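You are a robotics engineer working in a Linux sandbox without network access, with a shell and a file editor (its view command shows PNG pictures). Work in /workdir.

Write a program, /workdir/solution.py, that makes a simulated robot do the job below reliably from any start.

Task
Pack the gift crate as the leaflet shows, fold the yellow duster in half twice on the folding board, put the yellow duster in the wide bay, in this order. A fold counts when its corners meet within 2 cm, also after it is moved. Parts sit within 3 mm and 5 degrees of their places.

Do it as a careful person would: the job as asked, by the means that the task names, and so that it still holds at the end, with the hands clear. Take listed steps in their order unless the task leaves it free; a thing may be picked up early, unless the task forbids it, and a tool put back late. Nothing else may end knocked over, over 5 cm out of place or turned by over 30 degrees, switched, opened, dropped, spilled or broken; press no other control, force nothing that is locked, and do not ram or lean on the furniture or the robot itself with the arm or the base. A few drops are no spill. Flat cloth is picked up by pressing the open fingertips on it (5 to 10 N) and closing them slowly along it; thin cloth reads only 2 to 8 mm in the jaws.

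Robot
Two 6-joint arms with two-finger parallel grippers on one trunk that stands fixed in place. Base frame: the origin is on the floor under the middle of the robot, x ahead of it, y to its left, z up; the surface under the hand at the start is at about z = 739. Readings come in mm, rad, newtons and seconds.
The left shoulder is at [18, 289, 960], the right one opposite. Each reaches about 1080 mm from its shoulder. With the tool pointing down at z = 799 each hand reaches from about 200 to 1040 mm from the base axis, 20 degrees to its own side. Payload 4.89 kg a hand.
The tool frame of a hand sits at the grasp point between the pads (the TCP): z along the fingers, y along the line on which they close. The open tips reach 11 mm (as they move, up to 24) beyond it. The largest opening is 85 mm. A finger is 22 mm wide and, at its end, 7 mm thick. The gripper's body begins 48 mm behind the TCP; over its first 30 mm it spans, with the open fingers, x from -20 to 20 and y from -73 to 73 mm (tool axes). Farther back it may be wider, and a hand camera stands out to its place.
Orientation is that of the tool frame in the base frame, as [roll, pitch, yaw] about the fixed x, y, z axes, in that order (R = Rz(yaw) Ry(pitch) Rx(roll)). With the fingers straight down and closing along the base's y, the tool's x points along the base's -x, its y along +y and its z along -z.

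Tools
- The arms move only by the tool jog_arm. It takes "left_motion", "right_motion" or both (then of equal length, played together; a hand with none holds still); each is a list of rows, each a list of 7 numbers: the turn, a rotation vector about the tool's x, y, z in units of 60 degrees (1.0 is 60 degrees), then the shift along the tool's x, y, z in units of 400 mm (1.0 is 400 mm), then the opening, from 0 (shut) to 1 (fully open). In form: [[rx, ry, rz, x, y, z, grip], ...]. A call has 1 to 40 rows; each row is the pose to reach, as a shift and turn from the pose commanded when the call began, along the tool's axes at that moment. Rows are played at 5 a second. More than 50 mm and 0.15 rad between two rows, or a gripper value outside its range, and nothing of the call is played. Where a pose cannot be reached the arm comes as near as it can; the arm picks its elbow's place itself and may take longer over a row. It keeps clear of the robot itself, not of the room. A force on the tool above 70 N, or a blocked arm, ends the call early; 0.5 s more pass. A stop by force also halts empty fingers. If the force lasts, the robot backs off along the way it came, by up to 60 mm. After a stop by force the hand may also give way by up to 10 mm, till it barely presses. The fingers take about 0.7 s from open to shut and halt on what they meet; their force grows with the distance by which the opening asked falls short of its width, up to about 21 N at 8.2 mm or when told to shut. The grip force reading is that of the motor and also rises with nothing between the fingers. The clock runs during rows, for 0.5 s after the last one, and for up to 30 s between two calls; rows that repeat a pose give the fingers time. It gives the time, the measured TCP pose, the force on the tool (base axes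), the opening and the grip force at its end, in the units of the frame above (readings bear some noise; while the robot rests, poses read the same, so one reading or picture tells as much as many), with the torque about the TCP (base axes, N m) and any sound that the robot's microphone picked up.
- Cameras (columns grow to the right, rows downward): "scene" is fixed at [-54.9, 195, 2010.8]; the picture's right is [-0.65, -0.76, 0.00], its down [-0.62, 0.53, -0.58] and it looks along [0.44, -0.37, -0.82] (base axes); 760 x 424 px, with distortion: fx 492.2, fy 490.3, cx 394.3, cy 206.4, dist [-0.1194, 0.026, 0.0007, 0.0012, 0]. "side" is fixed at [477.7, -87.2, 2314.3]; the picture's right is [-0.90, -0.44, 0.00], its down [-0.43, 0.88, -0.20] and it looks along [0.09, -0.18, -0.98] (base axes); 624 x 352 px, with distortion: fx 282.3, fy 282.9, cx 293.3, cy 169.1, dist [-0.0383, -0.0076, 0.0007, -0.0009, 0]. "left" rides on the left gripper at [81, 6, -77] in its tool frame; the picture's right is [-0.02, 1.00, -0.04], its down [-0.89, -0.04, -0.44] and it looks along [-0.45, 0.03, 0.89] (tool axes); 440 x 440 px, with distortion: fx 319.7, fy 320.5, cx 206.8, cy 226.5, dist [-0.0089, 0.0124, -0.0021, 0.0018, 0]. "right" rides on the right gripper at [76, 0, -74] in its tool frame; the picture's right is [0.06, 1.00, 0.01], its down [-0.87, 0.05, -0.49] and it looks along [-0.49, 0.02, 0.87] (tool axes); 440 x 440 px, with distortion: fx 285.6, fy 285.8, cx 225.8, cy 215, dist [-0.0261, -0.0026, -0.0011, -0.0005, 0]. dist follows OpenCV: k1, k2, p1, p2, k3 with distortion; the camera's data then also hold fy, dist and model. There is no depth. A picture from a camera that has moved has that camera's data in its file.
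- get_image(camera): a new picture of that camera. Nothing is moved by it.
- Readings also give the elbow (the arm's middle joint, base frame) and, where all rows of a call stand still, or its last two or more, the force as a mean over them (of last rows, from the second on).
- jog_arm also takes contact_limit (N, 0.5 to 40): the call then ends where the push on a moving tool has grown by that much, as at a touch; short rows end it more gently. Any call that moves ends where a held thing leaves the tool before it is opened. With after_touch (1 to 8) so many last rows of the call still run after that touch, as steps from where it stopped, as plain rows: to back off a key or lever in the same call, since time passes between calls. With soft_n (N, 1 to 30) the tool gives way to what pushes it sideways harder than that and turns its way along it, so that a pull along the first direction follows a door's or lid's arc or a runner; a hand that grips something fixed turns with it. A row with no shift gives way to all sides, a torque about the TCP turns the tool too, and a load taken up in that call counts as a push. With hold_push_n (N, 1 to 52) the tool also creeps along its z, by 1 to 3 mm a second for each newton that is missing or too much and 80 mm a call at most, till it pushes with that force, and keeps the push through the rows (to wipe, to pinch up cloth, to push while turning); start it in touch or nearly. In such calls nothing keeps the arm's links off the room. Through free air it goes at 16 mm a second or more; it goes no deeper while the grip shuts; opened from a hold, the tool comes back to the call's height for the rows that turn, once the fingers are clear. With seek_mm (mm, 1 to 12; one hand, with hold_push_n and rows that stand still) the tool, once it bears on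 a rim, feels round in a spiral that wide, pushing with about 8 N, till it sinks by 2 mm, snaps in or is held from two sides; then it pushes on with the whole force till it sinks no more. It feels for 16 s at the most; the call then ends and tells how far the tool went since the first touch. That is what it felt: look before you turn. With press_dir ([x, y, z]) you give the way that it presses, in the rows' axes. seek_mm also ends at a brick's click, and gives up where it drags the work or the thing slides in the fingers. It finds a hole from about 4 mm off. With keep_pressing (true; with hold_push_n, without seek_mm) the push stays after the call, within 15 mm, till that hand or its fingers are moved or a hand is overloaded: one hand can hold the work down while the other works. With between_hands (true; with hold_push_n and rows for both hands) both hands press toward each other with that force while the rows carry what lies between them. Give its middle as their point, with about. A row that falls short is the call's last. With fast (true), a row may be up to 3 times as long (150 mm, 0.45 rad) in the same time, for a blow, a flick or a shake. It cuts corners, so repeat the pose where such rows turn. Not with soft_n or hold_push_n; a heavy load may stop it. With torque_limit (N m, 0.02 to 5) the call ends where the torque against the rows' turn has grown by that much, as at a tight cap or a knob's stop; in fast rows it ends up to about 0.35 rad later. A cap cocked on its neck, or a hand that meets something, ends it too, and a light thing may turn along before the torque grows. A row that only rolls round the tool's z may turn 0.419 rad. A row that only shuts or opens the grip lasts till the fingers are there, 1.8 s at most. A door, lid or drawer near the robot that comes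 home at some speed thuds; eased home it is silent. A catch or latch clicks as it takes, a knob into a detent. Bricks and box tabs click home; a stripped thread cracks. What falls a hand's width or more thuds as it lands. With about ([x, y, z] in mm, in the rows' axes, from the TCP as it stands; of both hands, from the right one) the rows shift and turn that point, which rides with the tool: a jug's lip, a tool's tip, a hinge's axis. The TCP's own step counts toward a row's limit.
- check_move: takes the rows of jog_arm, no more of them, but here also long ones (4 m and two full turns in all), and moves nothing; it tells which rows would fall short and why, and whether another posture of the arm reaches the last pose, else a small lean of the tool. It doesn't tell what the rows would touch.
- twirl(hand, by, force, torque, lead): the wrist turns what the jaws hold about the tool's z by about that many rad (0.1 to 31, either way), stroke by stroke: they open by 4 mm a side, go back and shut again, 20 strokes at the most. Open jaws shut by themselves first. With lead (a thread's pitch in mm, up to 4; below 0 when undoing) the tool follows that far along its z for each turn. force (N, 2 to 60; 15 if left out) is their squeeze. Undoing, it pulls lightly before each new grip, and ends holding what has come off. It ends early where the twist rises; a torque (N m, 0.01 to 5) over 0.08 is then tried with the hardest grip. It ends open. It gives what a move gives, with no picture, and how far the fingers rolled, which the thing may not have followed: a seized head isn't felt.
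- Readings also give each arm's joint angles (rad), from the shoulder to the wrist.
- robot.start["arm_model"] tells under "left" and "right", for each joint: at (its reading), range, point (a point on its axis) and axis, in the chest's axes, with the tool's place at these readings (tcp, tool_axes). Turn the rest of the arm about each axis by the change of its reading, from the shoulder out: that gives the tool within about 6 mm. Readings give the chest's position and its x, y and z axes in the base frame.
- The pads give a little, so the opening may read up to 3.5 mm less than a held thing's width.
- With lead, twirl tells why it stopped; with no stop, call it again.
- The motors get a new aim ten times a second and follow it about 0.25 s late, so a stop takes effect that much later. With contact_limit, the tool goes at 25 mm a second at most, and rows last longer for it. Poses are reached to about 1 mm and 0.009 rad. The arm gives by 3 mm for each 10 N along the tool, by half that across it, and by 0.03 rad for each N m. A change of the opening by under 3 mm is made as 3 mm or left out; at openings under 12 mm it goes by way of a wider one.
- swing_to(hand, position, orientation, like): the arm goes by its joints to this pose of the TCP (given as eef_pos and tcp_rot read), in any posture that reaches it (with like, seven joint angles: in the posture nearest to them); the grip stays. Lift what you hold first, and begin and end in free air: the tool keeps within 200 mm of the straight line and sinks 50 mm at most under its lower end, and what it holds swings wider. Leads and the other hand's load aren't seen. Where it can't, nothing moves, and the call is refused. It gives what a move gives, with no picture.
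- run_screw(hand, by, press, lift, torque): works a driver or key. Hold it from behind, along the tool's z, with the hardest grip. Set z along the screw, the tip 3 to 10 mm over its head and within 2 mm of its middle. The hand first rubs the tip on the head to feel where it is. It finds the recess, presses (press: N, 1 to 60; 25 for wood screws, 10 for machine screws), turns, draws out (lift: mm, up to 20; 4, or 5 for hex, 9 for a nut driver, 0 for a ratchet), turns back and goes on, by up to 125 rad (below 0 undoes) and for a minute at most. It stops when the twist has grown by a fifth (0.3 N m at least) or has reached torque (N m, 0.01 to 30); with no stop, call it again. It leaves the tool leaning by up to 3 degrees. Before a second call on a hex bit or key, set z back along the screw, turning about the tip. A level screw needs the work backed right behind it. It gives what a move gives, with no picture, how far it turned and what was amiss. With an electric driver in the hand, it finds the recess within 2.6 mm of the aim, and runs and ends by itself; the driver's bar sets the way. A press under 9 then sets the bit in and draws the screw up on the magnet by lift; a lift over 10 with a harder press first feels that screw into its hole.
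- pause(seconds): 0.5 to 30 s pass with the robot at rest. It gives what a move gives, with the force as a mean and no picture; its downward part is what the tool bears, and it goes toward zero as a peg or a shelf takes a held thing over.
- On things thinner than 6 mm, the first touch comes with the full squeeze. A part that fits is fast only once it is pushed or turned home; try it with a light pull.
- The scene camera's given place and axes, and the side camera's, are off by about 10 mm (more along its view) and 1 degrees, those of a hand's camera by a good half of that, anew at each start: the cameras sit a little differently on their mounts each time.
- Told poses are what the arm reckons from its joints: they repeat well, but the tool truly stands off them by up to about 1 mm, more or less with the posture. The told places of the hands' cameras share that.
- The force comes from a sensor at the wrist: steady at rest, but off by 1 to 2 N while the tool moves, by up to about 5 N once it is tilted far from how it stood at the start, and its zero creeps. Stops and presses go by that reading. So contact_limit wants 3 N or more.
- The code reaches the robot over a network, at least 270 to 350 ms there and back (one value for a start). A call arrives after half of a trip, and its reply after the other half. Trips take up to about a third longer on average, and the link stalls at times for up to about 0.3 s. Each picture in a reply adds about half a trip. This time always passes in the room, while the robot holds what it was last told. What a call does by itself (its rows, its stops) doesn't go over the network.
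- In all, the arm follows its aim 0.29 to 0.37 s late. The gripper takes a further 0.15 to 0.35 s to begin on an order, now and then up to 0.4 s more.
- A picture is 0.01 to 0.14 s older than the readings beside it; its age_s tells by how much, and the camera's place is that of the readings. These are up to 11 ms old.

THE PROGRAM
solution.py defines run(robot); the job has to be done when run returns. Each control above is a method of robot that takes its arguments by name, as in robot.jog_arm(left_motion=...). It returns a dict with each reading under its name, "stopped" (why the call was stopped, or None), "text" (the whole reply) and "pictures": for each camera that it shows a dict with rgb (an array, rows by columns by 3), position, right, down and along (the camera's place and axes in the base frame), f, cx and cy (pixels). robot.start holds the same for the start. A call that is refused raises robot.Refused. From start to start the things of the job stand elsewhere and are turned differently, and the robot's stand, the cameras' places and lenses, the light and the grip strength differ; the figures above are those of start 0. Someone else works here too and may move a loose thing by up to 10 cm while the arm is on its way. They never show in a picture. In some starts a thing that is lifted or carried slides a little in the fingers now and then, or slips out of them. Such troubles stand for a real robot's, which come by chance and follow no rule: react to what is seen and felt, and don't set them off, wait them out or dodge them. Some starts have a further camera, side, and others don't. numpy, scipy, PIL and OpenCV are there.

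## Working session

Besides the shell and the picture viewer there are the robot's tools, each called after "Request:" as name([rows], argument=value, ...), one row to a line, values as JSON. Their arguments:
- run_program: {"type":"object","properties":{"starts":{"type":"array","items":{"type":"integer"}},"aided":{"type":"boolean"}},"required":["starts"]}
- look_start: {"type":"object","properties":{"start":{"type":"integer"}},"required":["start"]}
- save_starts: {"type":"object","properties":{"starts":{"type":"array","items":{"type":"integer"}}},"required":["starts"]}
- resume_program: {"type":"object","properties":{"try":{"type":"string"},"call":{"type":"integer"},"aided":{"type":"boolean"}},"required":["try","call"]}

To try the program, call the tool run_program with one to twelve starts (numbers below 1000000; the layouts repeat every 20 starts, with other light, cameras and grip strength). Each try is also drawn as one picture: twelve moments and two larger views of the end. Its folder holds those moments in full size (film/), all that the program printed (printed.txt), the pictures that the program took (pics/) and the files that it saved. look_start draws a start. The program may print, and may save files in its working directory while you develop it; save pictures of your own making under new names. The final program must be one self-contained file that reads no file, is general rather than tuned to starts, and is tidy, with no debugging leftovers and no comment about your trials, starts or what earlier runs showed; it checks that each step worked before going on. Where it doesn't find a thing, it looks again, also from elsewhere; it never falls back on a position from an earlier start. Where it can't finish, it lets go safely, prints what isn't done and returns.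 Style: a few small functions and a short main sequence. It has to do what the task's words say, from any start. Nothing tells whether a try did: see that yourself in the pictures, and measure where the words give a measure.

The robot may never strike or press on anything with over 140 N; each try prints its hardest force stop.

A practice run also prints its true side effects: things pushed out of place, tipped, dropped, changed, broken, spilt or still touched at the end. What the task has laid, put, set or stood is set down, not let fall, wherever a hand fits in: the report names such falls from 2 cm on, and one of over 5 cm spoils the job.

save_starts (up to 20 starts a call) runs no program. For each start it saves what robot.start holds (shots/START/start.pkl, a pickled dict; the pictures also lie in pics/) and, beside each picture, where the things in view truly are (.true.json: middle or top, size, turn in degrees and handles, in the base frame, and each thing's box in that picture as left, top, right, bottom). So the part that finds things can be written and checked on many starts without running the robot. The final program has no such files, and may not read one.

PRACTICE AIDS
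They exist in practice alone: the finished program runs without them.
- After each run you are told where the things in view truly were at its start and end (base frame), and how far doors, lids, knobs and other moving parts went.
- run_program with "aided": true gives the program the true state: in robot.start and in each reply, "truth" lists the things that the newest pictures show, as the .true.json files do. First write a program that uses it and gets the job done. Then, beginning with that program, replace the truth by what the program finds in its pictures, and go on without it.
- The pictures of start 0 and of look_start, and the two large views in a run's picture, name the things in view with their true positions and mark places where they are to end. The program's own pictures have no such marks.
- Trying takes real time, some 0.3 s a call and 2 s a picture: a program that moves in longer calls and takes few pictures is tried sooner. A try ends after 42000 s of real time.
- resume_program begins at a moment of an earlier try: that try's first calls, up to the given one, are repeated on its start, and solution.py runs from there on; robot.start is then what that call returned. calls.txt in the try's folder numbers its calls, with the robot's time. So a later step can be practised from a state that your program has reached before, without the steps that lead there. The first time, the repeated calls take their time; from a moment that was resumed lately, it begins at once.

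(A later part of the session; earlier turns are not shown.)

```bash
cd /workdir && cat src/a_core.py src/b_calib.py
```

```text
"""Pack the gift crate by its leaflet, fold the yellow duster twice and lay it in the wide bay.

Lengths are in mm and angles in rad, in the robot's base frame unless a name says otherwise.
"""
import itertools

import cv2
import numpy as np
from scipy import ndimage
from scipy.optimize import least_squares
from scipy.spatial.transform import Rotation

UP = np.array([0.0, 0.0, 1.0])
DEG = np.pi / 180
FULL_OPENING = 85.0
SLOW, BRISK = 45.0, 80.0  # mm a row


class Failed(Exception):
    """A step could not be done."""


# ---------------------------------------------------------------- geometry

def unit(v):
    return v / np.maximum(np.linalg.norm(v, axis=-1, keepdims=True), 1e-9)


def wrap(angle, period=2 * np.pi):
    return (angle + period / 2) % period - period / 2


def heading(angle):
    return np.array([np.cos(angle), np.sin(angle), 0.0])


def bearing(v):
    return np.arctan2(v[1], v[0])


def turn(vector):
    return cv2.Rodrigues(np.asarray(vector, float))[0]


def turn_vector(matrix):
    return Rotation.from_matrix(matrix).as_rotvec()


class Pose:
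    """A frame: calling it takes points from its own axes into its parent's."""

    def __init__(self, p, R=None):
        self.p = np.array(p, float)
        self.R = np.eye(3) if R is None else R

    def __call__(self, points):
        return np.asarray(points, float) @ self.R.T + self.p

    def __matmul__(self, other):
        return Pose(self(other.p), self.R @ other.R)

    def __add__(self, shift):
        return Pose(self.p + shift, self.R)

    def local(self, points):
        return (np.asarray(points, float) - self.p) @ self.R

    def inverse(self):
        return Pose(-self.p @ self.R, self.R.T)

    @property
    def yaw(self):
        return bearing(self.R[:, 0])


def level(p, yaw=0.0):
    """An upright frame."""
    return Pose(p, turn(UP * yaw))


def tool(p, yaw=0.0, pitch=0.0):
    """Fingers down with the camera behind them as seen along yaw; pitch tips them forward."""
    return Pose(p, turn(UP * yaw) @ turn([0, -pitch, 0]) @ np.diag([-1.0, 1.0, -1.0]))


def tip_reach(opening):
    """How far the fingertips stand beyond the TCP."""
    return np.interp(opening, [0, 17, 34, 51, 68, 85], [23.8, 23.8, 22.7, 20.4, 16.4, 10.5])


def lattice(xs, ys, zs):
    return np.array(list(itertools.product(xs, ys, zs)), float)


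def sheet(xs, ys, z=0.0):
    """A level grid of points, indexed by x and then y."""
    return np.stack(np.meshgrid(xs, ys, [z], indexing="ij"), -1)[:, :, 0].astype(float)


def finger_blocks(opening):
    """The corners of convex blocks that make up the two fingers, in tool axes."""
    inner, tip = opening / 2, tip_reach(opening)
    levels = [(11, inner, inner + 7, tip), (11, inner, inner + 10, tip - 20), (11, inner, inner + 14, tip - 37),
              (19, inner, inner + 30, tip - 45), (20, 0, max(inner + 30, 62), -80)]
    return [np.vstack([lattice([-x, 0, x], [side * y0, side * y1], [z]) for x, y0, y1, z in pair])
            for side in (1, -1) for pair in zip(levels, levels[1:])]


PALM = lattice([-32, 32], [-40, 40], [-80, -66])
CAMERA_AND_PLUG = np.vstack([lattice([60, 85, 112], [-25, 0, 25], [-105, -68]), lattice([-58], [-20, 20], [-72])])


def hand_points(opening):
    """Points all over the outside of the hand, in tool axes."""
    blocks = finger_blocks(opening)
    return np.vstack(blocks + [(block[:6] + block[6:]) / 2 for block in blocks] + [PALM, CAMERA_AND_PLUG])


def beyond(a, b):
    """The signed distance from a corner, given those from its two faces."""
    return np.hypot(np.maximum(a, 0), np.maximum(b, 0)) + np.minimum(np.maximum(a, b), 0)


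class Box:
    """An obstacle between two corners, given in a frame; its upright edges may be rounded."""

    def __init__(self, frame, low, high, radius=0.0):
        self.frame, self.low, self.high, self.radius = frame, np.array(low, float), np.array(high, float), radius

    def distance(self, points):
        q = self.frame.local(points)
        x, y, z = np.moveaxis(np.maximum(self.low - q, q - self.high), -1, 0)
        return beyond(beyond(x + self.radius, y + self.radius) - self.radius, z)

    def corners(self):
        return self.frame(lattice(*zip(self.low, self.high)))

    def hides(self, points, eye):
        q = self.frame.local(points)
        ray = self.frame.local(eye) - q + 1e-9
        a, b = (self.low + 0.3 - q) / ray, (self.high - 0.3 - q) / ray
        return np.maximum(np.minimum(a, b).max(-1), 0) < np.minimum(np.maximum(a, b).min(-1), 1)


# ---------------------------------------------------------------- cameras

class Picture:
    """A picture and its camera. The owner's mount_error corrects the camera's told place."""

    def __init__(self, data, owner=None):
        self.rgb = np.ascontiguousarray(data["rgb"], np.uint8)
        u, _, vt = np.linalg.svd(np.array([data["right"], data["down"], data["along"]], float).T)
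        self.told = Pose(data["position"], u @ vt)
        self.owner = owner
        self.focal = np.array([data["f"], data.get("fy", data["f"])], float)
        self.centre = np.array([data["cx"], data["cy"]], float)
        self.dist = np.array(data.get("dist", np.zeros(5)), float)
        self.tone = np.log(cv2.GaussianBlur(self.rgb.astype(np.float32), (0, 0), 0.6) + 12)
        self.clear = np.pad(np.ones(np.subtract(self.rgb.shape[:2], 6), np.float32), 3)
        for block in finger_blocks(owner.width + 4) + [PALM] + owner.load if owner else []:
            self.hide(owner.pose(block), margin=9)

    @property
    def pose(self):
        return self.told @ self.owner.mount_error if self.owner else self.told

    def pixels(self, points):
        q = self.pose.local(points)
        depth = np.maximum(q[..., 2], 1e-3)
        x, y = np.clip(q[..., 0] / depth, -1.4, 1.4), np.clip(q[..., 1] / depth, -1.4, 1.4)
        k1, k2, p1, p2, k3 = self.dist
        r = x * x + y * y
        gain = 1 + r * (k1 + r * (k2 + r * k3))
        bent = [x * gain + 2 * p1 * x * y + p2 * (r + 2 * x * x),
                y * gain + 2 * p2 * x * y + p1 * (r + 2 * y * y)]
        return np.stack(bent, -1) * self.focal + self.centre

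    def hide(self, corners, margin=3):
        """Leave out the part of the picture that a convex body covers."""
        hull = cv2.convexHull(self.pixels(corners).round().astype(np.int32))
        cv2.fillConvexPoly(self.clear, hull, 0)
        cv2.polylines(self.clear, [hull], True, 0, 2 * margin)

    def sights(self, pixels):
        """Lines of sight through pixels, in the camera's axes."""
        bent = (np.asarray(pixels, float).reshape(-1, 1, 2) - self.centre) / self.focal
        flat = cv2.undistortPoints(bent, np.eye(3), self.dist).reshape(-1, 2)
        return unit(np.column_stack([flat, np.ones(len(flat))]))

    def on_level(self, pixels, z):
        pose = self.pose
        rays = self.sights(pixels) @ pose.R.T
        return pose.p + rays * (z - pose.p[2]) / np.minimum(rays[:, 2:], -1e-3)

    def at(self, pixels):
        """Log colours at a grid of pixels, and which of them are in clear view."""
        pixels = pixels.astype(np.float32)
        return (cv2.remap(self.tone, pixels, None, cv2.INTER_LINEAR, borderMode=cv2.BORDER_REPLICATE),
                cv2.remap(self.clear, pixels, None, cv2.INTER_NEAREST) > 0)

    def sample(self, points):
        return self.at(self.pixels(points))


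# ---------------------------------------------------------------- arms

class Arm:
    UPPER, FORE, SIDESTEP, WRIST, HAND = 426.0, 392.0, 134.0, 100.0, 242.0

    def __init__(self, robot, name):
        self.robot, self.name = robot, name
        self.side = 1 if name == "left" else -1
        start = robot.start
        self.base = np.add(start["chest position"], start["arm_model"][name]["point"][0])
        self.rest = tool(self.base + [300, self.side * 60, 100])
        self.read(start)
        self.opening = min(self.width, FULL_OPENING)
        self.mount_error = Pose(np.zeros(3))
        self.grey = np.zeros(3)
        self.load = []  # convex blocks of what it holds, in tool axes
        self.picture = Picture(start["pictures"][name], self)
        self.mount = self.pose.inverse() @ self.picture.told

    def read(self, reply):
        key = self.name + "_"
        self.pose = Pose(reply[key + "eef_pos"], Rotation.from_euler("xyz", reply[key + "tcp_rot"]).as_matrix())
        self.width = reply[key + "width"]
        self.force = np.array(reply[key + "wrist_force"], float)
        self.torque = 1000 * np.array(reply[key + "torque"], float)
        self.reply = reply

    def look(self):
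        self.picture = Picture(self.robot.get_image(camera=self.name)["pictures"][self.name], self)
        return self.picture

    def posture(self, pose):
        """For a tool pose: the corners of the arm from the elbow on, its stretch and the hand's roll."""
        wrist = pose([0, 0, -self.HAND])
        out = wrist - self.base
        swing = bearing(out) + self.side * np.arcsin(min(1.0, self.SIDESTEP / np.hypot(*out[:2])))
        left = heading(swing + np.pi / 2)
        ahead = unit(np.cross(pose.R[:, 2], left))
        knuckle = wrist - self.WRIST * ahead
        end = knuckle + self.side * self.SIDESTEP * left
        stretch = np.linalg.norm(end - self.base)
        along = (stretch ** 2 + self.UPPER ** 2 - self.FORE ** 2) / (2 * stretch)
        line = (end - self.base) / stretch
        elbow = self.base + along * line + np.sqrt(max(self.UPPER ** 2 - along ** 2, 0)) * np.cross(line, left)
        roll = np.arctan2(-ahead @ pose.R[:, 1], -ahead @ pose.R[:, 0])
        corners = [elbow, end, end + self.side * 15 * left, knuckle, knuckle - 15 * ahead, wrist,
                   pose([0, 0, -self.HAND - 15]), pose([0, 0, -115])]
        return np.array(corners), stretch, roll

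    def reaches(self, pose, slack=0):
        _, stretch, roll = self.posture(pose)
        return 160 < stretch < 800 + 8 * slack and abs(roll) < 2.92 + 0.08 * slack

    def spheres(self, pose):
        """Centres of spheres of 45 mm radius that cover the arm from the elbow to the gripper's body."""
        corners = self.posture(pose)[0]
        return np.concatenate([np.linspace(a, b, 2 + int(np.linalg.norm(b - a) / 35))
                               for a, b in zip(corners, corners[1:])])

    def coordinates(self, pose):
        """Place, lean and yaw, with the yaw counted the way the wrist can roll."""
        axis = np.cross(-UP, pose.R[:, 2])
        lean = unit(axis) * np.arctan2(np.linalg.norm(axis), -pose.R[2, 2])
        yaw = bearing(-(turn(-lean) @ pose.R)[:, 0])
        near = bearing(pose.p - self.base) + self.posture(pose)[2]
        return np.r_[pose.p, lean[:2], near + wrap(yaw - near)]

    def steps(self, start, goal, step):
        """How many rows the way takes, at so many mm a row."""
        way = self.coordinates(goal) - self.coordinates(start)
        swing = 0.13 if step <= SLOW else 0.3
        return max(1, int(np.ceil(max(np.linalg.norm(way[:3]) / step, np.linalg.norm(way[3:]) / swing))))

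    def line(self, start, goal, count):
        way = np.linspace(self.coordinates(start), self.coordinates(goal), count + 1)[1:]
        return [Pose(c[:3], turn([c[3], c[4], 0]) @ tool(c[:3], c[5]).R) for c in way]

    def rows(self, poses, openings):
        steps = [self.pose.inverse() @ pose for pose in poses]
        return [[*map(float, turn_vector(s.R) / (60 * DEG)), *map(float, s.p / 400), float(w / FULL_OPENING)]
                for s, w in zip(steps, openings)]

    def play(self, poses, opening=None, **options):
        return play({self: poses}, opening, **options)

    def move(self, *goals, **options):
        return move({self: goals}, **options)

    def viewpoint(self, target, distance, yaw, slant):
        """The tool pose that shows the target clear of the fingers, seen at a slant from the vertical."""
        sight = self.mount.R @ unit(np.array([0, -0.18, 1]))
        pose = tool(target, yaw, slant - np.arctan2(-sight[0], sight[2]))
        return pose + -pose.R @ (self.mount.p + distance * sight)


def play(paths, opening=None, **options):
    """Run one arm or both through their poses. Returns why they stopped early, or None."""
    total, done = len(next(iter(paths.values()))), 0
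    openings = {arm: np.broadcast_to(arm.opening if opening is None else opening, total) for arm in paths}
    while done < total:
        end = done + 1
        while end < min(total, done + 40) and all(np.trace(arm.pose.R.T @ paths[arm][end].R) > -0.6 for arm in paths):
            end += 1
        rows = {arm.name + "_motion": arm.rows(paths[arm][done:end], openings[arm][done:end]) for arm in paths}
        reply = next(iter(paths)).robot.jog_arm(**rows, **options)
        for arm, poses in paths.items():
            arm.read(reply)
            arm.opening = openings[arm][end - 1]
        if reply["stopped"]:
            return reply["stopped"]
        if any(np.linalg.norm(arm.pose.p - poses[end - 1].p) > 12 for arm, poses in paths.items()):
            return "the arm fell short"
        done = end
    return None


def move(goals, opening=None, step=SLOW, **options):
    """Move one arm or both, in step, along straight lines through their goals."""
    paths = {arm: [arm.pose] for arm in goals}
    for stage in zip(*goals.values()):
        count = max(arm.steps(paths[arm][-1], goal, step) for arm, goal in zip(goals, stage))
        for arm, goal in zip(goals, stage):
            paths[arm] += arm.line(paths[arm][-1], goal, count)
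    if step > SLOW:
        options["fast"] = True
    return play({arm: poses[1:] for arm, poses in paths.items()}, opening, **options)


# ---------------------------------------------------------------- hand-eye calibration

def features(picture):
    grey = cv2.cvtColor(picture.rgb, cv2.COLOR_RGB2GRAY)
    grey = np.uint8(255 * (grey / 255) ** 0.7)
    sift = cv2.SIFT_create(1500, 3, 0.008, 8, 1.6, True)
    points, marks = sift.detectAndCompute(grey, None)
    return picture.sights([p.pt for p in points]), np.sqrt(marks / marks.sum(1, keepdims=True))


def ray_gap(origin_a, ray_a, origin_b, ray_b):
    """How far two rays pass each other, and how far along each of them."""
    normal = np.cross(ray_a, ray_b)
    square = np.maximum((normal ** 2).sum(-1), 1e-9)
    between = origin_b - origin_a
    return ((between * normal).sum(-1) / np.sqrt(square),
            (np.cross(between, ray_b) * normal).sum(-1) / square,
            (np.cross(between, ray_a) * normal).sum(-1) / square)


def matched_sights(a, b, found):
    (sights_a, marks_a), (sights_b, marks_b) = found[a], found[b]
    alike = marks_a @ marks_b.T
    i = np.arange(len(alike))
    j = alike.argmax(1)
    second = np.partition(alike, -2, axis=1)[:, -2]
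    gap, far_a, far_b = ray_gap(a.pose.p, sights_a @ a.pose.R.T, b.pose.p, sights_b[j] @ b.pose.R.T)
    good = (alike.argmax(0)[j] == i) & (1 - alike[i, j] < 0.75 * (1 - second)) & (np.abs(gap) < 25)
    good &= (np.minimum(far_a, far_b) > 160) & (np.maximum(far_a, far_b) < 800)
    return sights_a[good], sights_b[j[good]], np.hypot(far_a, far_b)[good]


def calibrate(arms, pictures):
    """Correct the cameras' mounts so that lines of sight to the same features meet."""
    found = {picture: features(picture) for picture in pictures}
    pairs = [(a, b, *matched_sights(a, b, found)) for a, b in itertools.combinations(pictures, 2)
             if np.linalg.norm(a.told.p - b.told.p) > 60]
    pairs = [pair for pair in pairs if len(pair[2]) >= 8]

    def gaps(x):
        for arm, error in zip(arms, x.reshape(-1, 6)):
            arm.mount_error = Pose(error[:3], turn(error[3:] / 500))
        poses = {picture: picture.pose for picture in pictures}
        return np.concatenate([ray_gap(poses[a].p, sa @ poses[a].R.T, poses[b].p, sb @ poses[b].R.T)[0] * 400 / far
                               for a, b, sa, sb, far in pairs] + [x / 10])

    x = np.zeros(6 * len(arms))
    for spread in (5, 2, 0.7):
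        x = least_squares(gaps, x, loss="cauchy", f_scale=spread, max_nfev=25).x
    return np.abs(gaps(x))
```

```bash
cd /workdir && cat src/g_clothsee.py src/h_cloth.py
```

```text
# ---------------------------------------------------------------- seeing the duster

FIRM_HALF = BOARD_HALF - 13  # a fingertip chatters on the board's very edge


def toward(degrees):
    return heading(degrees * DEG)[:2]


def table_front(picture, table):
    """The x of the table's front edge."""
    xs = np.arange(-230, -175, 0.5)
    tone, clear = picture.sample(table(sheet(xs, np.arange(-150, 200))))
    step = np.abs(np.gradient(cv2.blur(tone, (15, 1)), axis=0)).sum(-1)
    return xs[np.median(step * clear, axis=1).argmax()]


class Cloth:
    """The duster's outline from above, in table axes, with the tightest box round it and its corners."""

    def __init__(self, picture, table, hidden=()):
        points = sheet(np.arange(-280, 280), np.arange(-260, 340), BOARD_TOP + 3)
        tone, clear = picture.sample(table(points))
        red, blue = np.moveaxis(chroma(cv2.GaussianBlur(tone, (0, 0), 1) - picture.owner.grey), -1, 0)
        yellow = clear & (red > 0.02) & (blue < -0.25)
        for box in hidden:
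            yellow &= ~box.hides(table(points), picture.pose.p)
        labels, count = ndimage.label(ndimage.binary_opening(yellow, iterations=2))
        on_board = np.abs(points[..., :2]).max(-1) < BOARD_HALF
        sizes = ndimage.sum(on_board, labels, np.arange(1, count + 1))
        if not count or sizes.max() < 3000:
            raise Failed("the duster is not to be seen on the folding board")
        self.mask = ndimage.binary_fill_holes(labels == 1 + sizes.argmax())
        self.points, self.depth = points[..., :2], ndimage.distance_transform_edt(self.mask)
        self.area, self.centre = self.mask.sum(), self.points[self.mask].mean(0)
        trace = max(cv2.findContours(np.uint8(self.mask), cv2.RETR_EXTERNAL, cv2.CHAIN_APPROX_NONE)[0], key=len)
        self.outline = ndimage.gaussian_filter1d(self.points[trace[:, 0, 1], trace[:, 0, 0]], 2, axis=0, mode="wrap")
        middle, size, angle = cv2.minAreaRect(np.float32(self.outline))
        self.middle, self.yaw = np.array(middle), 10 + wrap(angle - 10, 90)
        self.size = np.roll(size, round((angle - self.yaw) / 90))
        self.fill = self.area / self.size.prod()
        self.corners = np.array([self.tip(self.yaw + angle) for angle in (45, 135, 225, 315)])
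        self.sides = np.linalg.norm(self.corners - np.roll(self.corners, -1, 0), axis=1)
        self.bulge = self.area / max(cv2.contourArea(np.float32(self.corners)), 1)

    def tip(self, direction):
        """The point that juts out most that way."""
        jut = self.outline - (np.roll(self.outline, 20, 0) + np.roll(self.outline, -20, 0)) / 2
        return self.outline[((self.outline + 1.5 * jut) @ toward(direction)).argmax()]

    def along_edge(self, corner, distance, direction):
        """Of the outline's points at this distance from a corner, the one that lies farthest that way."""
        miss = np.abs(np.linalg.norm(self.outline - corner, axis=1) - distance)
        return self.outline[(self.outline @ toward(direction) - 20 * miss).argmax()]

    def foothold(self, target, yaw=0, bite=0, margin=9):
        """The place nearest to the target where both fingertips stand well on the cloth and on the board."""
        firm = (self.depth >= margin) & (np.abs(self.points).max(-1) < FIRM_HALF)
        finger = np.round(toward(yaw + 90) * bite / 2).astype(int)
        places = self.points[firm & np.roll(firm, finger, (0, 1)) & np.roll(firm, -finger, (0, 1))]
        return places[np.linalg.norm(places - target, axis=1).argmin()]

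    def midline(self, direction):
        """The ends of the line that halves the cloth and runs about that way."""
        middles = (self.corners + np.roll(self.corners, -1, 0)) / 2
        first = (unit(middles - np.roll(middles, 2, 0)) @ toward(direction)).argmax()
        return middles[first], middles[first - 2]


# ---------------------------------------------------------------- handling cloth

def see_duster(bench, place=(0, 0)):
    bench.park(bench.right)
    bench.left.move(bench.left.pose, opening=FULL_OPENING)
    return Cloth(bench.view(bench.left, [*place, 0], 400, 0, 0), bench.table, [bench.crate.bulk()])


def over_board(bench, place, height=0, yaw=0):
    """An upright frame this high over the folding board; the place and the yaw, in degrees, are in table axes."""
    return bench.table @ level([*place, BOARD_TOP + height], yaw * DEG)


def fingertips(pitch):
    """The tool's pose with its shut fingertips standing on the origin, tipped forward by so many degrees."""
    pose = tool([0, 0, 0], 0, pitch * DEG)
    return pose + -pose.R @ [np.clip(pitch / 2, -8, 8), 0, tip_reach(0)]


def steady_pitch(bench, places):
    """An upright hand chatters when it presses close to its own shoulder, so there it leans away from it."""
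    farthest = np.linalg.norm(np.array(places) - bench.table.local(bench.left.base)[:2], axis=1).max()
    return np.interp(farthest, [680, 870], [-33, 0])


def tip_load(arm):
    """The upward force on the fingertips, and by how much the one on the tool's +y side bears more than the other."""
    torque = arm.torque - np.cross(arm.pose.R[:, 2] * tip_reach(arm.opening), arm.force)
    return np.array([arm.force[2], torque @ np.cross(arm.pose.R[:, 1], UP) / (arm.opening / 2 + 4)])


def press(grips, push):
    """Set the fingertips down and load them evenly, to about this many newtons a hand."""
    move({arm: [pose + 8 * UP] * 4 for arm, pose in grips.items()}, step=20)
    free = {arm: tip_load(arm) for arm in grips}
    goals = {arm: pose + UP * (tip_reach(arm.opening) - tip_reach(0) + 1 - 0.25 * push) for arm, pose in grips.items()}
    for _ in range(8):
        move({arm: [pose] * 4 for arm, pose in goals.items()}, step=5)
        lack = {arm: ([push, 0] + free[arm] - tip_load(arm)) * [1, arm.opening > 20] for arm in grips}
        if all((np.abs(v) < [1.5 + 0.12 * push, 1 + 0.15 * push]).all() for v in lack.values()):
            break
        for arm, (force, lean) in lack.items():
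            tip = arm.pose([0, 0, tip_reach(arm.opening)])
            roll = turn(np.cross(arm.pose.R[:, 1], UP) * np.clip(-0.022 * lean / push, -0.03, 0.03))
            goals[arm] = Pose(tip, roll) @ (arm.pose + -tip) + -UP * np.clip(0.33 * force, -4, 5)
    note("  load", _, *[(tip_load(arm) - free[arm]).round() for arm in grips])


def insist(goals, opening=None, step=12):
    """A move that goes on when a fold of the cloth drops off the fingers."""
    for _ in range(3):
        stopped = move(goals, opening, step)
        if not stopped or "left the tool" not in stopped:
            return


def approach(bench, arm, pose, opening):
    way = bench.route(arm, arm.pose, pose, 115 if bench.parked(arm) else 30)
    if way is None or arm.move(*way, opening=opening, step=BRISK + 0.01):
        raise Failed(f"the {arm.name} hand does not get to the duster")


def within_reach(arm, pose):
    """The pose, leant about its fingertips toward the arm's shoulder or away from it, as far as is needed."""
    tip = pose([0, 0, tip_reach(0)])
    axis = unit(np.cross(tip - arm.base, UP)) * np.sign(np.linalg.norm(tip - arm.base) - 600)
    for angle in np.arange(0, 56) * DEG:
        leant = Pose(tip, turn(axis * angle)) @ (pose + -tip)
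        if arm.reaches(leant) and arm.posture(leant)[1] > 200:
            return leant
    raise Failed(f"the work lies out of the {arm.name} hand's reach")


def shut_along(arms):
    """Shut the fingers slowly, with their tips staying at one height."""
    for _ in range(3):
        start = max(arm.width for arm in arms)
        widths = np.linspace(start, 0, 2 + int(start / 8))[1:]
        paths = {arm: [arm.pose @ Pose([0, 0, tip_reach(start) - tip_reach(w)]) for w in widths] for arm in arms}
        if "left the tool" not in (play(paths, widths) or ""):
            return


def pinch(bench, hands, frame, bite, push):
    """Pinch up a ridge along the frame's x; hands gives each tool's pose in it. Tells whether all got some cloth."""
    grips = {arm: frame @ pose for arm, pose in hands.items()}
    for arm, pose in grips.items():
        approach(bench, arm, within_reach(arm, pose + 40 * UP), bite)
    press(grips, push)
    legs("pressed", grips)
    shut_along(hands)
    legs("shut", grips)
    insist({arm: [arm.pose + UP * (10 + 0.33 * push)] for arm in hands}, step=8)
    note("pinched", [arm.width for arm in hands])
    return all(arm.width > 0.4 for arm in hands)


def carry(hands, *frames, step=20):
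    """Move the hands as one. Tells whether they still hold the cloth."""
    goals = {arm: [within_reach(arm, frame @ pose) for frame in frames] for arm, pose in hands.items()}
    return not move(goals, step=step) and all(arm.width > 0.4 for arm in hands)


def let_go(hands, away):
    """Open the fingers a little and draw them up and away off the ridge."""
    insist({arm: [arm.pose] for arm in hands}, 18)
    insist({arm: [within_reach(arm, arm.pose + away + 24 * UP)] for arm in hands}, step=6)
    insist({arm: [within_reach(arm, arm.pose + 50 * UP)] for arm in hands}, step=20)


# ---------------------------------------------------------------- spreading the duster

def slide(bench, stages, opening, push):
    """Press the left fingertips on the cloth and slide it through stages of place and yaw."""
    arm, hand = bench.left, fingertips(steady_pitch(bench, [place for place, _ in stages]))
    start, *way = (over_board(bench, place, 0, yaw) @ hand for place, yaw in stages)
    approach(bench, arm, start + 38 * UP, opening)
    press({arm: start}, push)
    sunk = arm.pose.p - start.p
    for pose in way:
        insist({arm: [pose + sunk]})
    insist({arm: [arm.pose + 40 * UP]}, step=20)
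    return see_duster(bench, np.multiply(stages[-1][0], [0.45, 0.35]) - [25, 0])


def pull(bench, cloth, place, *way):
    """Draw the cloth along a way by a place on its edge; press further in if it does not follow."""
    for margin in (12, 20, 28):
        start, before = cloth.foothold(place, margin=margin), cloth
        cloth = slide(bench, [(stop, 0) for stop in (start, *way)], 0, 6)
        if np.linalg.norm(cloth.centre - before.centre) > 0.15 * np.linalg.norm(way[-1] - start) - 10:
            break
    return cloth


def draw_out(bench, cloth):
    """Pull the heap by its left side toward the front, so that this edge trails out straight."""
    near_half = cloth.outline[cloth.outline[:, 0] < cloth.centre[0] + 10]
    cloth = pull(bench, cloth, near_half[(near_half @ toward(92)).argmax()], [-FIRM_HALF, 135])
    return pull(bench, cloth, cloth.along_edge(cloth.tip(135), 70, 60), [-FIRM_HALF, 140])


def quarter_turn(bench, cloth):
    """Bring the left edge round to the far side and pull it straight."""
    cloth = pull(bench, cloth, cloth.along_edge(cloth.tip(135), 175, 70), [100, 120], [135, 60], [125, -70])
    return pull(bench, cloth, cloth.tip(70), [125, 138])


def dangle(bench, cloth):
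    """Hold the far side and pay the rest out over the table's edge, where it falls open; then draw it back."""
    corner = cloth.tip(50)
    along = unit(cloth.along_edge(corner, 170, -20) - corner)
    yaw = bearing(along) / DEG + 90
    place = cloth.foothold(corner + 132 * along - 48 * toward(yaw), yaw, 88)
    return slide(bench, [(place, yaw), ([0, 25], 0), ([-FIRM_HALF, 25], -4), ([-60, 20], -4), ([55, 0], -2)], 80, 14)


def is_flat(cloth):
    return cloth.sides.min() > 0.92 * cloth.sides.max() > 215 and cloth.bulge < 1.065


def spread(bench, cloth):
    if cloth.area < 45000:
        cloth = draw_out(bench, cloth)
    for turned in (True, False, True, False, True, True, False):
        cloth = dangle(bench, quarter_turn(bench, cloth) if turned else cloth)
        note("ROUND", *gaps())
        if is_flat(cloth):
            break
    return cloth


# ---------------------------------------------------------------- folding the duster

OVERHANG = 18  # how far an edge is slid past the table's, to be taken by its faces
SLANT = 48  # of the jaws as they take it, in degrees


def slide_edge(bench, cloth, left, right, goal):
    """Slide the cloth till the line between two of its points lies along the table's edge with its middle at the goal."""
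    middle, yaw = (left + right) / 2, bearing(left - right) / DEG - 90
    grip = cloth.foothold(middle + (16 - FIRM_HALF - goal[0]) * toward(yaw), yaw, 80)
    end = goal + level([*middle, 0], yaw * DEG).local([*grip, 0])[:2]
    note("edge", middle - goal, round(yaw))
    return slide(bench, [(grip, yaw), (end - [6, 0], 0), (end, 0)], 72, 12)


def near_edge(cloth, inset):
    left, right = cloth.corners[1:3]
    return cloth.along_edge(left, inset, 225), cloth.along_edge(right, inset, 135)


def offer(bench, cloth, y):
    """Slide the cloth till its near edge juts squarely over the table's, about this y."""
    cloth = slide_edge(bench, cloth, *near_edge(cloth, 32), [bench.front + 14, y])
    return slide_edge(bench, cloth, *near_edge(cloth, 32), [bench.front - OVERHANG, y])


def jaws(bench, arm, place, height, slant, opening=0, yaw=0):
    """A hand that leans out to its own side and slants back by so many degrees, with its near fingertip at the place."""
    frame = over_board(bench, place, height, yaw) @ Pose(np.zeros(3), turn([0, -slant * DEG, 0]))
    hand = level([opening / 2, 0, 0], arm.side * 90 * DEG) @ fingertips(-45)
    return frame @ hand @ Pose([0, 0, tip_reach(0) - tip_reach(opening)])


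def take_edge(bench, ys):
    """Take the jutting edge by its faces; ys tells where each hand does. Returns the fingertips' places."""
    x, wide = bench.front - 4, 60
    for arm, y in ys.items():
        approach(bench, arm, jaws(bench, arm, [x - 42, y], 20, 25, wide), wide)
    way = ((36, -38), (0, -38), (0, -4))
    move({arm: [jaws(bench, arm, [x - out, y], height, SLANT, wide) for out, height in way] for arm, y in ys.items()}, step=12)
    watch()
    widths = np.r_[np.linspace(wide, 0, 9)[1:], 0, 0]
    play({arm: [jaws(bench, arm, [x, y], -4, SLANT, width) for width in widths] for arm, y in ys.items()}, widths)
    note("took", [arm.width for arm in ys], *gaps()); watch()
    return {arm: np.array([x, y]) for arm, y in ys.items()}


def turn_over(bench, starts, goals):
    """Carry the held edge over like a page, so that the lower half stays put, and let go."""
    for share, height, slant in TURN:
        move({arm: [within_reach(arm, jaws(bench, arm, start + share * (goals[arm] - start), height, slant))]
              for arm, start in starts.items()}, step=10)
        note("p", share, [arm.width for arm in starts], *gaps())
    watch()
    insist({arm: [arm.pose] for arm in starts}, 16)
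    insist({arm: [within_reach(arm, jaws(bench, arm, goal + [22, 0], 40, TURN[-1][2]))] for arm, goal in goals.items()}, step=5)
    insist({arm: [within_reach(arm, arm.pose + 50 * UP)] for arm in starts}, step=20)
    watch()
    return see_duster(bench, [-60, np.mean(list(goals.values()), 0)[1]])


def first_fold(bench, cloth):
    cloth = offer(bench, cloth, 85)
    far_left, near_left, near_right, far_right = cloth.corners
    starts = take_edge(bench, {bench.left: near_left[1] - 32, bench.right: near_right[1] + 32})
    goals = {arm: far - [OVERHANG - 4, 32 * arm.side] for arm, far in zip(bench.arms, (far_left, far_right))}
    return turn_over(bench, starts, goals)


def second_fold(bench, cloth):
    left, right = cloth.midline(90)
    length, along = np.linalg.norm(left - right), unit(left - right)
    yaw = bearing(along) / DEG
    cloth = pull(bench, cloth, right, [70, -60], [20, -90], [-FIRM_HALF, -50])
    cloth = offer(bench, cloth, 200, -30)
    near, far = cloth.midline(180)
    starts = take_edge(bench, {bench.right: near[1]})
    return turn_over(bench, starts, {bench.right: far - [length - (far[0] - starts[bench.right][0]), 0]})


def put_away(bench, cloth):
    pass
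```

```bash
cd /workdir && cat src/c_vision.py src/d_things.py src/e_bench.py
```

```text
# ---------------------------------------------------------------- edges

def chroma(tone):
    """Red and blue against green."""
    return tone[..., ::2] - tone[..., 1:2]


def pieces(corners, length=12.0, closed=False):
    """A polyline as short segments."""
    corners = np.array(list(corners) + list(corners[:1] if closed else []), float)
    cuts = [np.linspace(a, b, 1 + max(1, round(np.linalg.norm(b - a) / length))) for a, b in zip(corners, corners[1:])]
    return np.concatenate([np.stack([cut[:-1], cut[1:]], 1) for cut in cuts])


def rectangle(half_x, half_y, z):
    return np.array([[half_x, half_y, z], [-half_x, half_y, z], [-half_x, -half_y, z], [half_x, -half_y, z]], float)


def nearest_edges(picture, segments, reach):
    """Per segment: the edge point seen beside it, the image normal, its strength, and whether it is in view."""
    ends = picture.pixels(segments)
    middle, along = ends.mean(1), ends[:, 1] - ends[:, 0]
    normal = unit(along[:, ::-1] * [1, -1])
    across = np.arange(-reach - 1, reach + 1.25, 0.5)
    grid = (middle[:, None, None] + np.linspace(-0.35, 0.35, 5)[:, None, None] * along[:, None, None]
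            + across[:, None] * normal[:, None, None])
    tone, clear = picture.at(grid.reshape(len(ends), -1, 2))
    profile = np.exp(tone).reshape(len(ends), 5, -1, 3).mean(1)
    slope = np.linalg.norm((profile[:, 2:] - profile[:, :-2]) / profile.mean(1, keepdims=True), axis=-1)
    before, here, after = slope[:, :-2], slope[:, 1:-1], slope[:, 2:]
    peaks = here * (here >= before) * (here > after)
    best = np.arange(len(ends)), (np.sqrt(peaks) * np.exp(-0.7 * (across[2:-2] / reach) ** 2)).argmax(1)
    shift = across[2:-2][best[1]] + 0.25 * np.clip((after - before) / (2 * here - before - after + 1e-9), -1, 1)[best]
    return middle + shift[:, None] * normal, normal, peaks[best], clear.all(1)


def fit_edges(pictures, edges, spread, reaches, solids=()):
    """Find the corrections x, about as large as spread, that put edges(x, picture) on the pictures' edges.

    Returns x and the share of the visible segments that found an edge, for the worse of x's first two directions.
    """
    x = np.zeros(len(spread))
    for reach in reaches:
        found = []
        for picture in pictures:
            segments = edges(x, picture)
            point, normal, strength, seen = nearest_edges(picture, segments, reach)
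            for solid in solids:
                seen &= ~solid.hides(edges(0 * x, picture).mean(1), picture.pose.p)
            found.append((picture, seen, point[seen], normal[seen], strength[seen]))
        weight = np.clip((np.concatenate([f[-1] for f in found]) - 0.02) / 0.06, 0, 1)

        def misses(x):
            return np.concatenate([((picture.pixels(edges(x, picture)[seen]).mean(1) - point) * normal).sum(1)
                                   for picture, seen, point, normal, _ in found])

        for _ in range(3):
            miss = misses(x)
            slopes = np.column_stack([(misses(x + step) - miss) * 100 for step in np.diag(spread) / 100])
            trust = weight / (1 + (miss / (0.3 * reach)) ** 2)
            x = x - spread * np.linalg.solve(slopes.T * trust @ slopes + np.eye(len(x)),
                                             slopes.T @ (trust * miss) + x / spread)
    telling = slopes[:, :2] ** 2
    return x, ((weight * (np.abs(misses(x)) < 1.3)) @ telling / (telling.sum(0) + 2)).min()


# ---------------------------------------------------------------- the table

BOARD_HALF, BOARD_TOP = 160.0, 5.0


def spot_board(pictures, z):
    """The table's frame under the middle of the green folding board, roughly, and how clearly it shows."""
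    best = (0.0, None)
    for yaw in np.arange(-30, 31, 2) * DEG:
        frame = level([550, 250, z + BOARD_TOP], yaw)
        points = frame(sheet(np.arange(-480, 480, 4), np.arange(-680, 680, 4)))
        score = np.zeros((4,) + points.shape[:2])
        for picture in pictures:
            tone, clear = picture.sample(points)
            green = np.where(clear, -chroma(tone)[..., 0], np.nan)
            for k, (axis, sign) in enumerate(itertools.product((0, 1), (1, -1))):
                step = np.roll(green, 38 * sign, axis) - np.roll(green, 42 * sign, axis)
                step = ndimage.uniform_filter1d(np.clip(np.nan_to_num(step) / 0.15, -1, 1), 80, 1 - axis)
                score[k] = np.maximum(score[k], step)
        cell = np.unravel_index(score.mean(0).argmax(), score.shape[1:])
        if score.mean(0)[cell] > best[0]:
            best = score.mean(0)[cell], level(points[cell] - BOARD_TOP * UP, yaw)
    return best[1], best[0]


def fit_board(pictures, table):
    outline = pieces(rectangle(BOARD_HALF, BOARD_HALF, BOARD_TOP), 16, closed=True)
    outward = np.cross(unit(outline[:, 1] - outline[:, 0]), UP)

    def edges(x, picture):
        facing = outward @ table.local(picture.pose.p) > BOARD_HALF
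        return (table @ level(x[:3], x[3]))(outline - BOARD_TOP * UP * facing[:, None, None])

    x, _ = fit_edges(pictures, edges, [10, 10, 10, 0.05], (8, 5, 3, 2))
    return table @ level(x[:3], x[3])


def table_grey(pictures, table):
    """The colour of the bare table beside the board, as these pictures show it."""
    points = table(sheet(np.arange(170, 200, 4), np.arange(-400, 150, 4)))
    return np.median(np.vstack([tone[clear] for tone, clear in (p.sample(points) for p in pictures)]), axis=0)


# ---------------------------------------------------------------- the crate and its parts

def merge(samples):
    """The mean of several pictures' values, each where it has a clear view."""
    total = sum(values * clear[..., None] for values, clear in samples)
    return total / np.maximum(sum(clear for _, clear in samples), 1)[..., None]


def shade(tone):
    """Brightness, red and blue."""
    return np.concatenate([tone[..., 1:2], chroma(tone)], -1)


def from_above(pictures, points):
    """Per point of a level grid: the way its edges run, as a vector of twice their angle, and its shade."""
    samples = []
    for picture in pictures:
        tone, clear = picture.sample(points)
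        dx, dy = np.gradient(cv2.GaussianBlur(tone, (0, 0), 0.8), axis=(0, 1))
        xx, yy, xy = (dx * dx).sum(-1), (dy * dy).sum(-1), (dx * dy).sum(-1)
        run = np.stack([yy - xx, -2 * xy], -1) / (xx + yy + 0.004)[..., None]
        samples.append((np.concatenate([run, shade(tone - picture.owner.grey)], -1), clear))
    return np.float32(merge(samples))


def gather(image, cells, weights=1.0):
    """Per cell of the image: the weighted mean of the cells at these offsets from it."""
    cells = np.round(cells).astype(int)
    reach = np.abs(cells).max(0)
    kernel = np.zeros(2 * reach + 1, np.float32)
    np.add.at(kernel, tuple((cells + reach).T), weights / len(cells))
    return cv2.filter2D(image, -1, kernel, borderType=cv2.BORDER_CONSTANT)


def ring(radius, z, count=24):
    return np.array([radius * heading(angle) + z * UP for angle in np.arange(count) * 2 * np.pi / count])


class Thing:
    """An upright thing. Its measures hold for scale 1, in a frame under the middle of its foot.

    Each kind gives rims (its level outlines), patches (points, their shade, and the leeway of that),
    blocks (the arguments of Boxes; so many of them are hollow) and edges(eye). A part also gives its height,
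    the lowest point that fingertips may reach on it, its width there, and the turns in degrees at which it can be gripped and at which it fits.
    """
    pose, scale, patches, hollow = None, 1.0, (), 0

    def solids(self, pose=None):
        return [Box(pose or self.pose, *(self.scale * np.array(v) for v in block)) for block in self.blocks]

    def spot(self, pictures, area, half_size, yaws, scales=None, cell=1.0, taken=()):
        """Look for the best match round the origin of the frame that it would stand on. Returns how good it is."""
        margin = 1.15 * np.linalg.norm(self.rims[0][..., :2], axis=-1).max() + 8
        grid = sheet(*(np.arange(-half - margin, half + margin, cell) for half in half_size))
        heights = {points[..., 2].max() for points in self.rims + [patch[0] for patch in self.patches]}
        layers = {z: from_above(pictures, area(grid + self.scale * z * UP)) for z in heights}
        free = (np.abs(grid[..., :2]) <= half_size).all(-1)
        for box in taken:
            free &= box.distance(area(grid + 20 * UP)) > 8
        best = -np.inf
        for yaw, scale in itertools.product(yaws, [self.scale] if scales is None else scales):
            to_cells = turn(UP * yaw * DEG)[:2].T * scale / cell
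            score = np.where(free, 0.0, -9.0)
            for rim in self.rims:
                middles, angle = rim.mean(1) @ to_cells, 2 * bearing(((rim[:, 1] - rim[:, 0]) @ to_cells).T)
                for k, weights in enumerate((np.cos(angle), np.sin(angle))):
                    score = score + gather(layers[rim[0, 0, 2]][..., k], middles, weights) / len(self.rims)
            for points, colour, leeway in self.patches:
                miss = (gather(layers[points[0, 2]][..., 2:], points @ to_cells) - colour) / leeway
                score = score - 0.05 * np.minimum((miss ** 2).sum(-1), 12)
            if score.max() > best:
                best, self.scale = score.max(), scale
                self.pose = area @ level(grid.reshape(-1, 3)[score.argmax()], yaw * DEG)
        return best

    def fit(self, pictures, others=(), lift=1e-4, growth=1e-6):
        """Refine the pose by the edges in the pictures. Returns the share of them that was found."""
        def edges(x, picture):
            return (self.pose @ level(x[:3], x[3]))((self.scale + x[4]) * shapes[picture])

        shapes = {picture: self.edges(self.pose.local(picture.pose.p) / self.scale) for picture in pictures}
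        solids = self.solids()[self.hollow:] + [box for other in others for box in other.solids()]
        x, share = fit_edges(pictures, edges, [3, 3, lift, 0.05, growth], (6, 4, 3, 2), solids)
        self.pose, self.scale = self.pose @ level(x[:3], x[3]), self.scale + x[4]
        return share


class Crate(Thing):
    """Its x runs from the open front to the back wall."""
    name = "gift crate"
    LENGTH, WIDTH, WALL, RIM, FLOOR = 151.0, 87.9, 7.35, 46.5, 5.5
    SIDE_GROOVES, BACK_GROOVES, GROOVE = (88.3, 30.7, -141.5), (27.8, -27.8), 3.25

    def __init__(self):
        x, y = self.LENGTH, self.WIDTH
        back, side = x - self.WALL, y - self.WALL
        self.outer = np.array([[-x, y, 0], [x, y, 0], [x, -y, 0], [-x, -y, 0]])
        self.inner = np.array([[-x, -side, 0], [back, -side, 0], [back, side, 0], [-x, side, 0]])
        self.tops = []
        self.add_top(np.vstack([self.outer, self.inner]) + self.RIM * UP)
        self.blocks = [([-x, side, 0], [x, y, self.RIM]), ([-x, -y, 0], [x, -side, self.RIM]),
                       ([back, -y, 0], [x, y, self.RIM]), ([-x, -y, 0], [x, y, self.FLOOR])]
        lips = [-self.GROOVE, self.GROOVE]
        self.lips = np.vstack([lattice(np.add.outer(self.SIDE_GROOVES, lips).flat, [-side, side], [0]),
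                               lattice([back], np.add.outer(self.BACK_GROOVES, lips).flat, [0])])

    def add_top(self, outline):
        """Count the top of a wall or of a fitted board among the lines that the crate is known by."""
        self.tops.append(outline)
        self.rims = [np.vstack([pieces(top, 2, closed=True) for top in self.tops])]

    def edges(self, eye):
        sill = self.inner[[0, 3]] + self.FLOOR * UP * (eye[0] > -self.LENGTH)
        grooves = [pieces([lip + 10 * UP, lip + self.RIM * UP], 9) for lip in self.lips]
        return np.vstack([*(pieces(top, closed=True) for top in self.tops), pieces(sill), *grooves])

    def bulk(self):
        reach = self.scale * np.array([self.LENGTH + 7, self.WIDTH + 7, self.RIM + 4])
        return Box(self.pose, reach * [-1, -1, 0], reach)

    def bay(self):
        """The frame on the floor in the middle of the wide bay."""
        return self.pose @ Pose(self.scale * np.array([np.mean(self.SIDE_GROOVES[1:]), 0, self.FLOOR]))


class Slat(Thing):
    """A divider or the name board, standing on its edge along its x. Slots open downward."""
    height, width = 39.0, 5.25

    def __init__(self, name, length, colour, leeway, slots=()):
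        self.name, self.slots = name, slots
        self.turns, self.grip_turns = (0,) if slots else (0, 180), (0, 180)
        self.hold = [31.5 if slots else 0, 0, 12.5]
        self.top = rectangle(length / 2, self.width / 2, self.height)
        outline = pieces(self.top, 1, closed=True)
        self.rims = [outline, outline, np.vstack([pieces(self.top[[0, 3]], 1), pieces(self.top[[1, 2]], 1)])]
        self.patches = [(lattice(np.arange(-length / 2, length / 2), [0], [self.height]), colour, leeway)]
        self.blocks = [(self.top[2] * [1, 1, 0], self.top[0])]

    def edges(self, eye):
        uprights = [pieces([corner, corner - 30 * UP], 6) for corner in self.top]
        return np.vstack([pieces(self.top, closed=True), *uprights])

    def slot_contrast(self, pictures, others):
        """How much more its face shows slots where they should be than where they would be if it were turned round."""
        samples = []
        for picture in pictures:
            eye = unit(self.pose.local(picture.pose.p))[1]
            xs = np.add.outer(np.outer([1, -1], self.slots), [-5.5, 0, 5.5]).ravel()
            points = self.pose(self.scale * lattice(xs, [np.sign(eye) * 3], range(9, 18))).reshape(len(xs), -1, 3)
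            tone, clear = picture.sample(points)
            for box in (box for other in others for box in other.solids()):
                clear &= ~box.hides(points, picture.pose.p)
            samples.append((tone - picture.owner.grey, clear & (abs(eye) > 0.3)))
        beside, at, beyond_it = np.moveaxis(shade(merge(samples)).mean(1).reshape(2, -1, 3, 3), 2, 0)
        depth = ((at - beside) * (at - beyond_it)).sum((1, 2))
        return depth[0] - depth[1]


class Round(Thing):
    """A bottle, spool or jar, as drums (radius, from, to) stacked from the top down."""
    turns = grip_turns = range(0, 360, 15)

    def __init__(self, name, drums, patches):
        self.name, self.drums, self.patches = name, drums, patches
        radius, _, self.height = drums[0]
        self.width, self.hold = 2 * radius, [0, 0, max(self.height - 20, 43.5)]
        self.rims = [pieces(ring(radius, self.height), 1, closed=True)]
        self.blocks = [([-r, -r, low], [r, r, high], r) for r, low, high in drums]

    def edges(self, eye):
        lines = [pieces(ring(self.width / 2, self.height), closed=True)]
        for (radius, low, high), side in itertools.product(self.drums, (1, -1)):
            flank = radius * heading(bearing(eye) + side * np.arccos(radius / max(np.hypot(*eye[:2]), radius)))
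            lines.append(pieces([flank + low * UP, flank + high * UP], 8))
        return np.vstack(lines)


class Pot(Thing):
    """A square pot that narrows toward its foot; its corners stand a little above its rim."""
    name = "seedling pot"
    turns = grip_turns = range(0, 360, 90)
    hollow = 1
    height, width, hold = 62.0, 43.5, [0, 0, 43.5]
    rims = [pieces(rectangle(half, half, 57.5), 1, closed=True) for half in (21.6, 18.2)]
    patches = [(ring(9, 57.5), [-0.72, 0.15, -0.15], [0.4, 0.08, 0.12])]
    blocks = [([-22, -22, 45], [22, 22, 62]), ([-17, -17, 0], [17, 17, 45])]

    def edges(self, eye):
        rim = [pieces([[half, -12, 57.5], [half, 12, 57.5]], 6) for half in (21.6, 18.2)]
        side = np.vstack(rim + [pieces([[17.5, 17.5, 5], [21.4, 21.4, 55]], 10)])
        return np.vstack([level([0, 0, 0], angle * DEG)(side) for angle in self.turns])


def kit():
    """The parts in the leaflet's order, each with its place in the crate: x, y and turn in degrees."""
    long = ("long divider", 165, [0.22, 0.06, -0.08], [0.35, 0.07, 0.12])
    short = ("short divider", 123, [-0.24, 0.21, -0.2], [0.35, 0.09, 0.15], (-53.7, 3.8))
    bottle = [(11.05, 70, 86.8), (18.3, 0, 55)]
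    feed = [(ring(6, 86.8), [0.65, 0, 0.05], [0.35, 0.08, 0.15]), (ring(16, 57), [-0.2, -0.3, -0.1], [0.6, 0.2, 0.2])]
    oil = [(ring(6, 86.8), [-0.43, 0, 0.08], [0.4, 0.08, 0.13]), (ring(16, 57), [-0.7, 0.25, -0.15], [0.4, 0.15, 0.2])]
    spool = [(ring(14, 62.6), [0.32, 0.17, -0.26], [0.35, 0.09, 0.16])]
    wax = [(ring(14, 60.7), [0.38, 0.19, -0.85], [0.35, 0.12, 0.3])]
    return {Slat(*long): (88.3, 0, 90), Slat(*long): (30.7, 0, 90),
            Slat(*short): (84.4, 27.8, 0), Slat(*short): (84.4, -27.8, 0),
            Round("twine spool", [(20.75, 0, 62.6)], spool): (117.3, 0, 0),
            Round("feed bottle", bottle, feed): (117.3, 55.5, 0),
            Round("oil bottle", bottle, oil): (117.3, -55.5, 0),
            Pot(): (59.5, 55.5, 0), Pot(): (59.5, -55.5, 0),
            Round("wax jar", [(21.65, 0, 60.7)], wax): (59.5, 0, 0),
            Slat("name board", 165, [-0.6, 0.72, 0], [0.35, 0.2, 0.3]): (-141.5, 0, 90)}


# ---------------------------------------------------------------- getting about

CRATE_AREA, RACK_AREA = [30, -285, 25], [104, -509, 35]  # where to look, in table axes
GOODS_AREA, LEAFLET_AREA = [-90, -530, 35], [300, -440, 95]


class Bench:
    """The two arms, and what is known about the table and the things on it."""

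    def __init__(self, robot):
        self.robot = robot
        self.arms = self.left, self.right = Arm(robot, "left"), Arm(robot, "right")
        self.table = self.crate = None
        self.parts, self.packed = kit(), []

    def other(self, arm):
        return self.right if arm is self.left else self.left

    def others(self, part):
        return [thing for thing in (self.crate, *self.parts) if thing is not part and thing.pose]

    def ahead(self, arm, point):
        """The direction from the arm's shoulder to a point, in degrees from the table's x."""
        return (bearing(point - arm.base) - self.table.yaw) / DEG

    def furniture(self):
        """The shelf beside the table, the wall behind it and the room that the leaflet may take."""
        return [Box(self.table, [65, -1500, -700], [600, -688, 1200]),
                Box(self.table, [490, -1500, -700], [900, 1500, 1200]),
                Box(self.table @ Pose([215, -285, 0], turn([0, 0.62, 0])), [0, -260, 0], [200, 260, 345])]

    def room(self, arm, pose):
        """How far the arm stays from the furniture."""
        spheres, hand = arm.spheres(pose), pose(hand_points(60))
        return min(min(box.distance(spheres).min() - 45, box.distance(hand).min() + 15) for box in self.furniture())

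    def aloft(self, pose, height):
        """The pose, raised if need be till all of the hand is this high over the table."""
        return pose + UP * max(0, self.table.p[2] + height - pose(hand_points(0))[:, 2].min())

    def route(self, arm, start, goal, height):
        """Stops on a way over the things on the table that keeps off the furniture, or None."""
        up, over = (within_reach(arm, self.aloft(pose, height)) for pose in (start, goal))
        front = self.table([-130, -330, height + 70])
        for detour in ([], [Pose(front, up.R)], [Pose(front, over.R)], [Pose(front, up.R), Pose(front, over.R)]):
            stops = [start, up, *detour, over, goal]
            poses = [pose for a, b in zip(stops, stops[1:]) for pose in arm.line(a, b, arm.steps(a, b, BRISK))]
            least = min(20, self.room(arm, start) - 2)
            if all(arm.reaches(pose, slack=1) and self.room(arm, pose) > least for pose in poses):
                return poses
        return None

    def travel(self, arm, goal, opening=None, height=115, step=BRISK):
        """Go to a pose in free air; the other arm makes way. Returns why the arm stopped early, or None."""
        poses = self.route(arm, arm.pose, goal, height)
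        if poses is None:
            raise Failed(f"the {arm.name} arm has no free way")
        if self.crowded(arm, poses):
            self.park(self.other(arm))
        return arm.move(*poses, opening=opening, step=step + 0.01 * (step > SLOW))

    def crowded(self, arm, poses):
        other = self.other(arm)
        theirs = np.vstack([other.spheres(other.pose), other.pose.p])
        ours = np.vstack([np.vstack([arm.spheres(pose), pose.p]) for pose in poses])
        return np.linalg.norm(ours[:, None] - theirs, axis=-1).min() < 200 and not self.parked(other)

    def parked(self, arm):
        return np.linalg.norm(arm.pose.p - arm.rest.p) < 20

    def park(self, arm):
        if not self.parked(arm):
            arm.move(*(self.route(arm, arm.pose, arm.rest, 130) or [self.aloft(arm.pose, 130)]), step=BRISK + 0.01)

    def view(self, arm, target, distance, yaw, slant, height=105):
        """A picture of a place given in table axes, from near the direction asked for, or None."""
        for more in (0, 8, 16, 24):
            pose = arm.viewpoint(self.table(target), distance, self.table.yaw + yaw * DEG, (slant + more) * DEG)
            pose = self.aloft(pose, height)
            if arm.reaches(pose) and self.room(arm, pose) > 35 and self.route(arm, arm.pose, pose, height):
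                self.travel(arm, pose, None, height)
                return arm.look()
        return None

    def views(self, arm, target, directions):
        pictures = [self.view(arm, target, *direction) for direction in directions]
        return [picture for picture in pictures if picture]


def find_table(bench):
    """Place the table by its folding board, seen from above; look further round if it isn't under the left hand."""
    arm, rough_z = bench.left, 740
    pictures = [arm.picture]
    places = [[550, 300, rough_z], [550, 500, rough_z], [650, 150, rough_z], [450, 350, rough_z]]
    for place in places:
        table, clearness = spot_board(pictures, rough_z)
        poses = [arm.viewpoint(table.p if clearness > 0.3 else place, 420, 0, slant * DEG) for slant in (0, 10, 20, 30)]
        pose = next(filter(arm.reaches, poses), poses[-1])
        if bench.crowded(arm, [pose]):
            bench.right.move(bench.right.pose + [350 - bench.right.pose.p[0], 0, 0])
        arm.move(pose, step=BRISK)
        pictures.append(arm.look())
        table, clearness = spot_board(pictures[-1:], rough_z)
        if clearness > 0.55:
            bench.table = fit_board(pictures, table)
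            return pictures
    raise Failed("the folding board is not to be seen")


def circle_crate(bench, arm):
    """Pictures of the crate's part of the table from all round."""
    ahead = bench.ahead(arm, bench.table(CRATE_AREA))
    return bench.views(arm, CRATE_AREA, [(330, ahead - 100, 10), (300, ahead - 60, 38), (400, ahead - 20, 5),
                                         (330, ahead + 20, 40), (280, ahead + 60, 30), (330, ahead + 100, 10),
                                         (380, 0, 0)])
```

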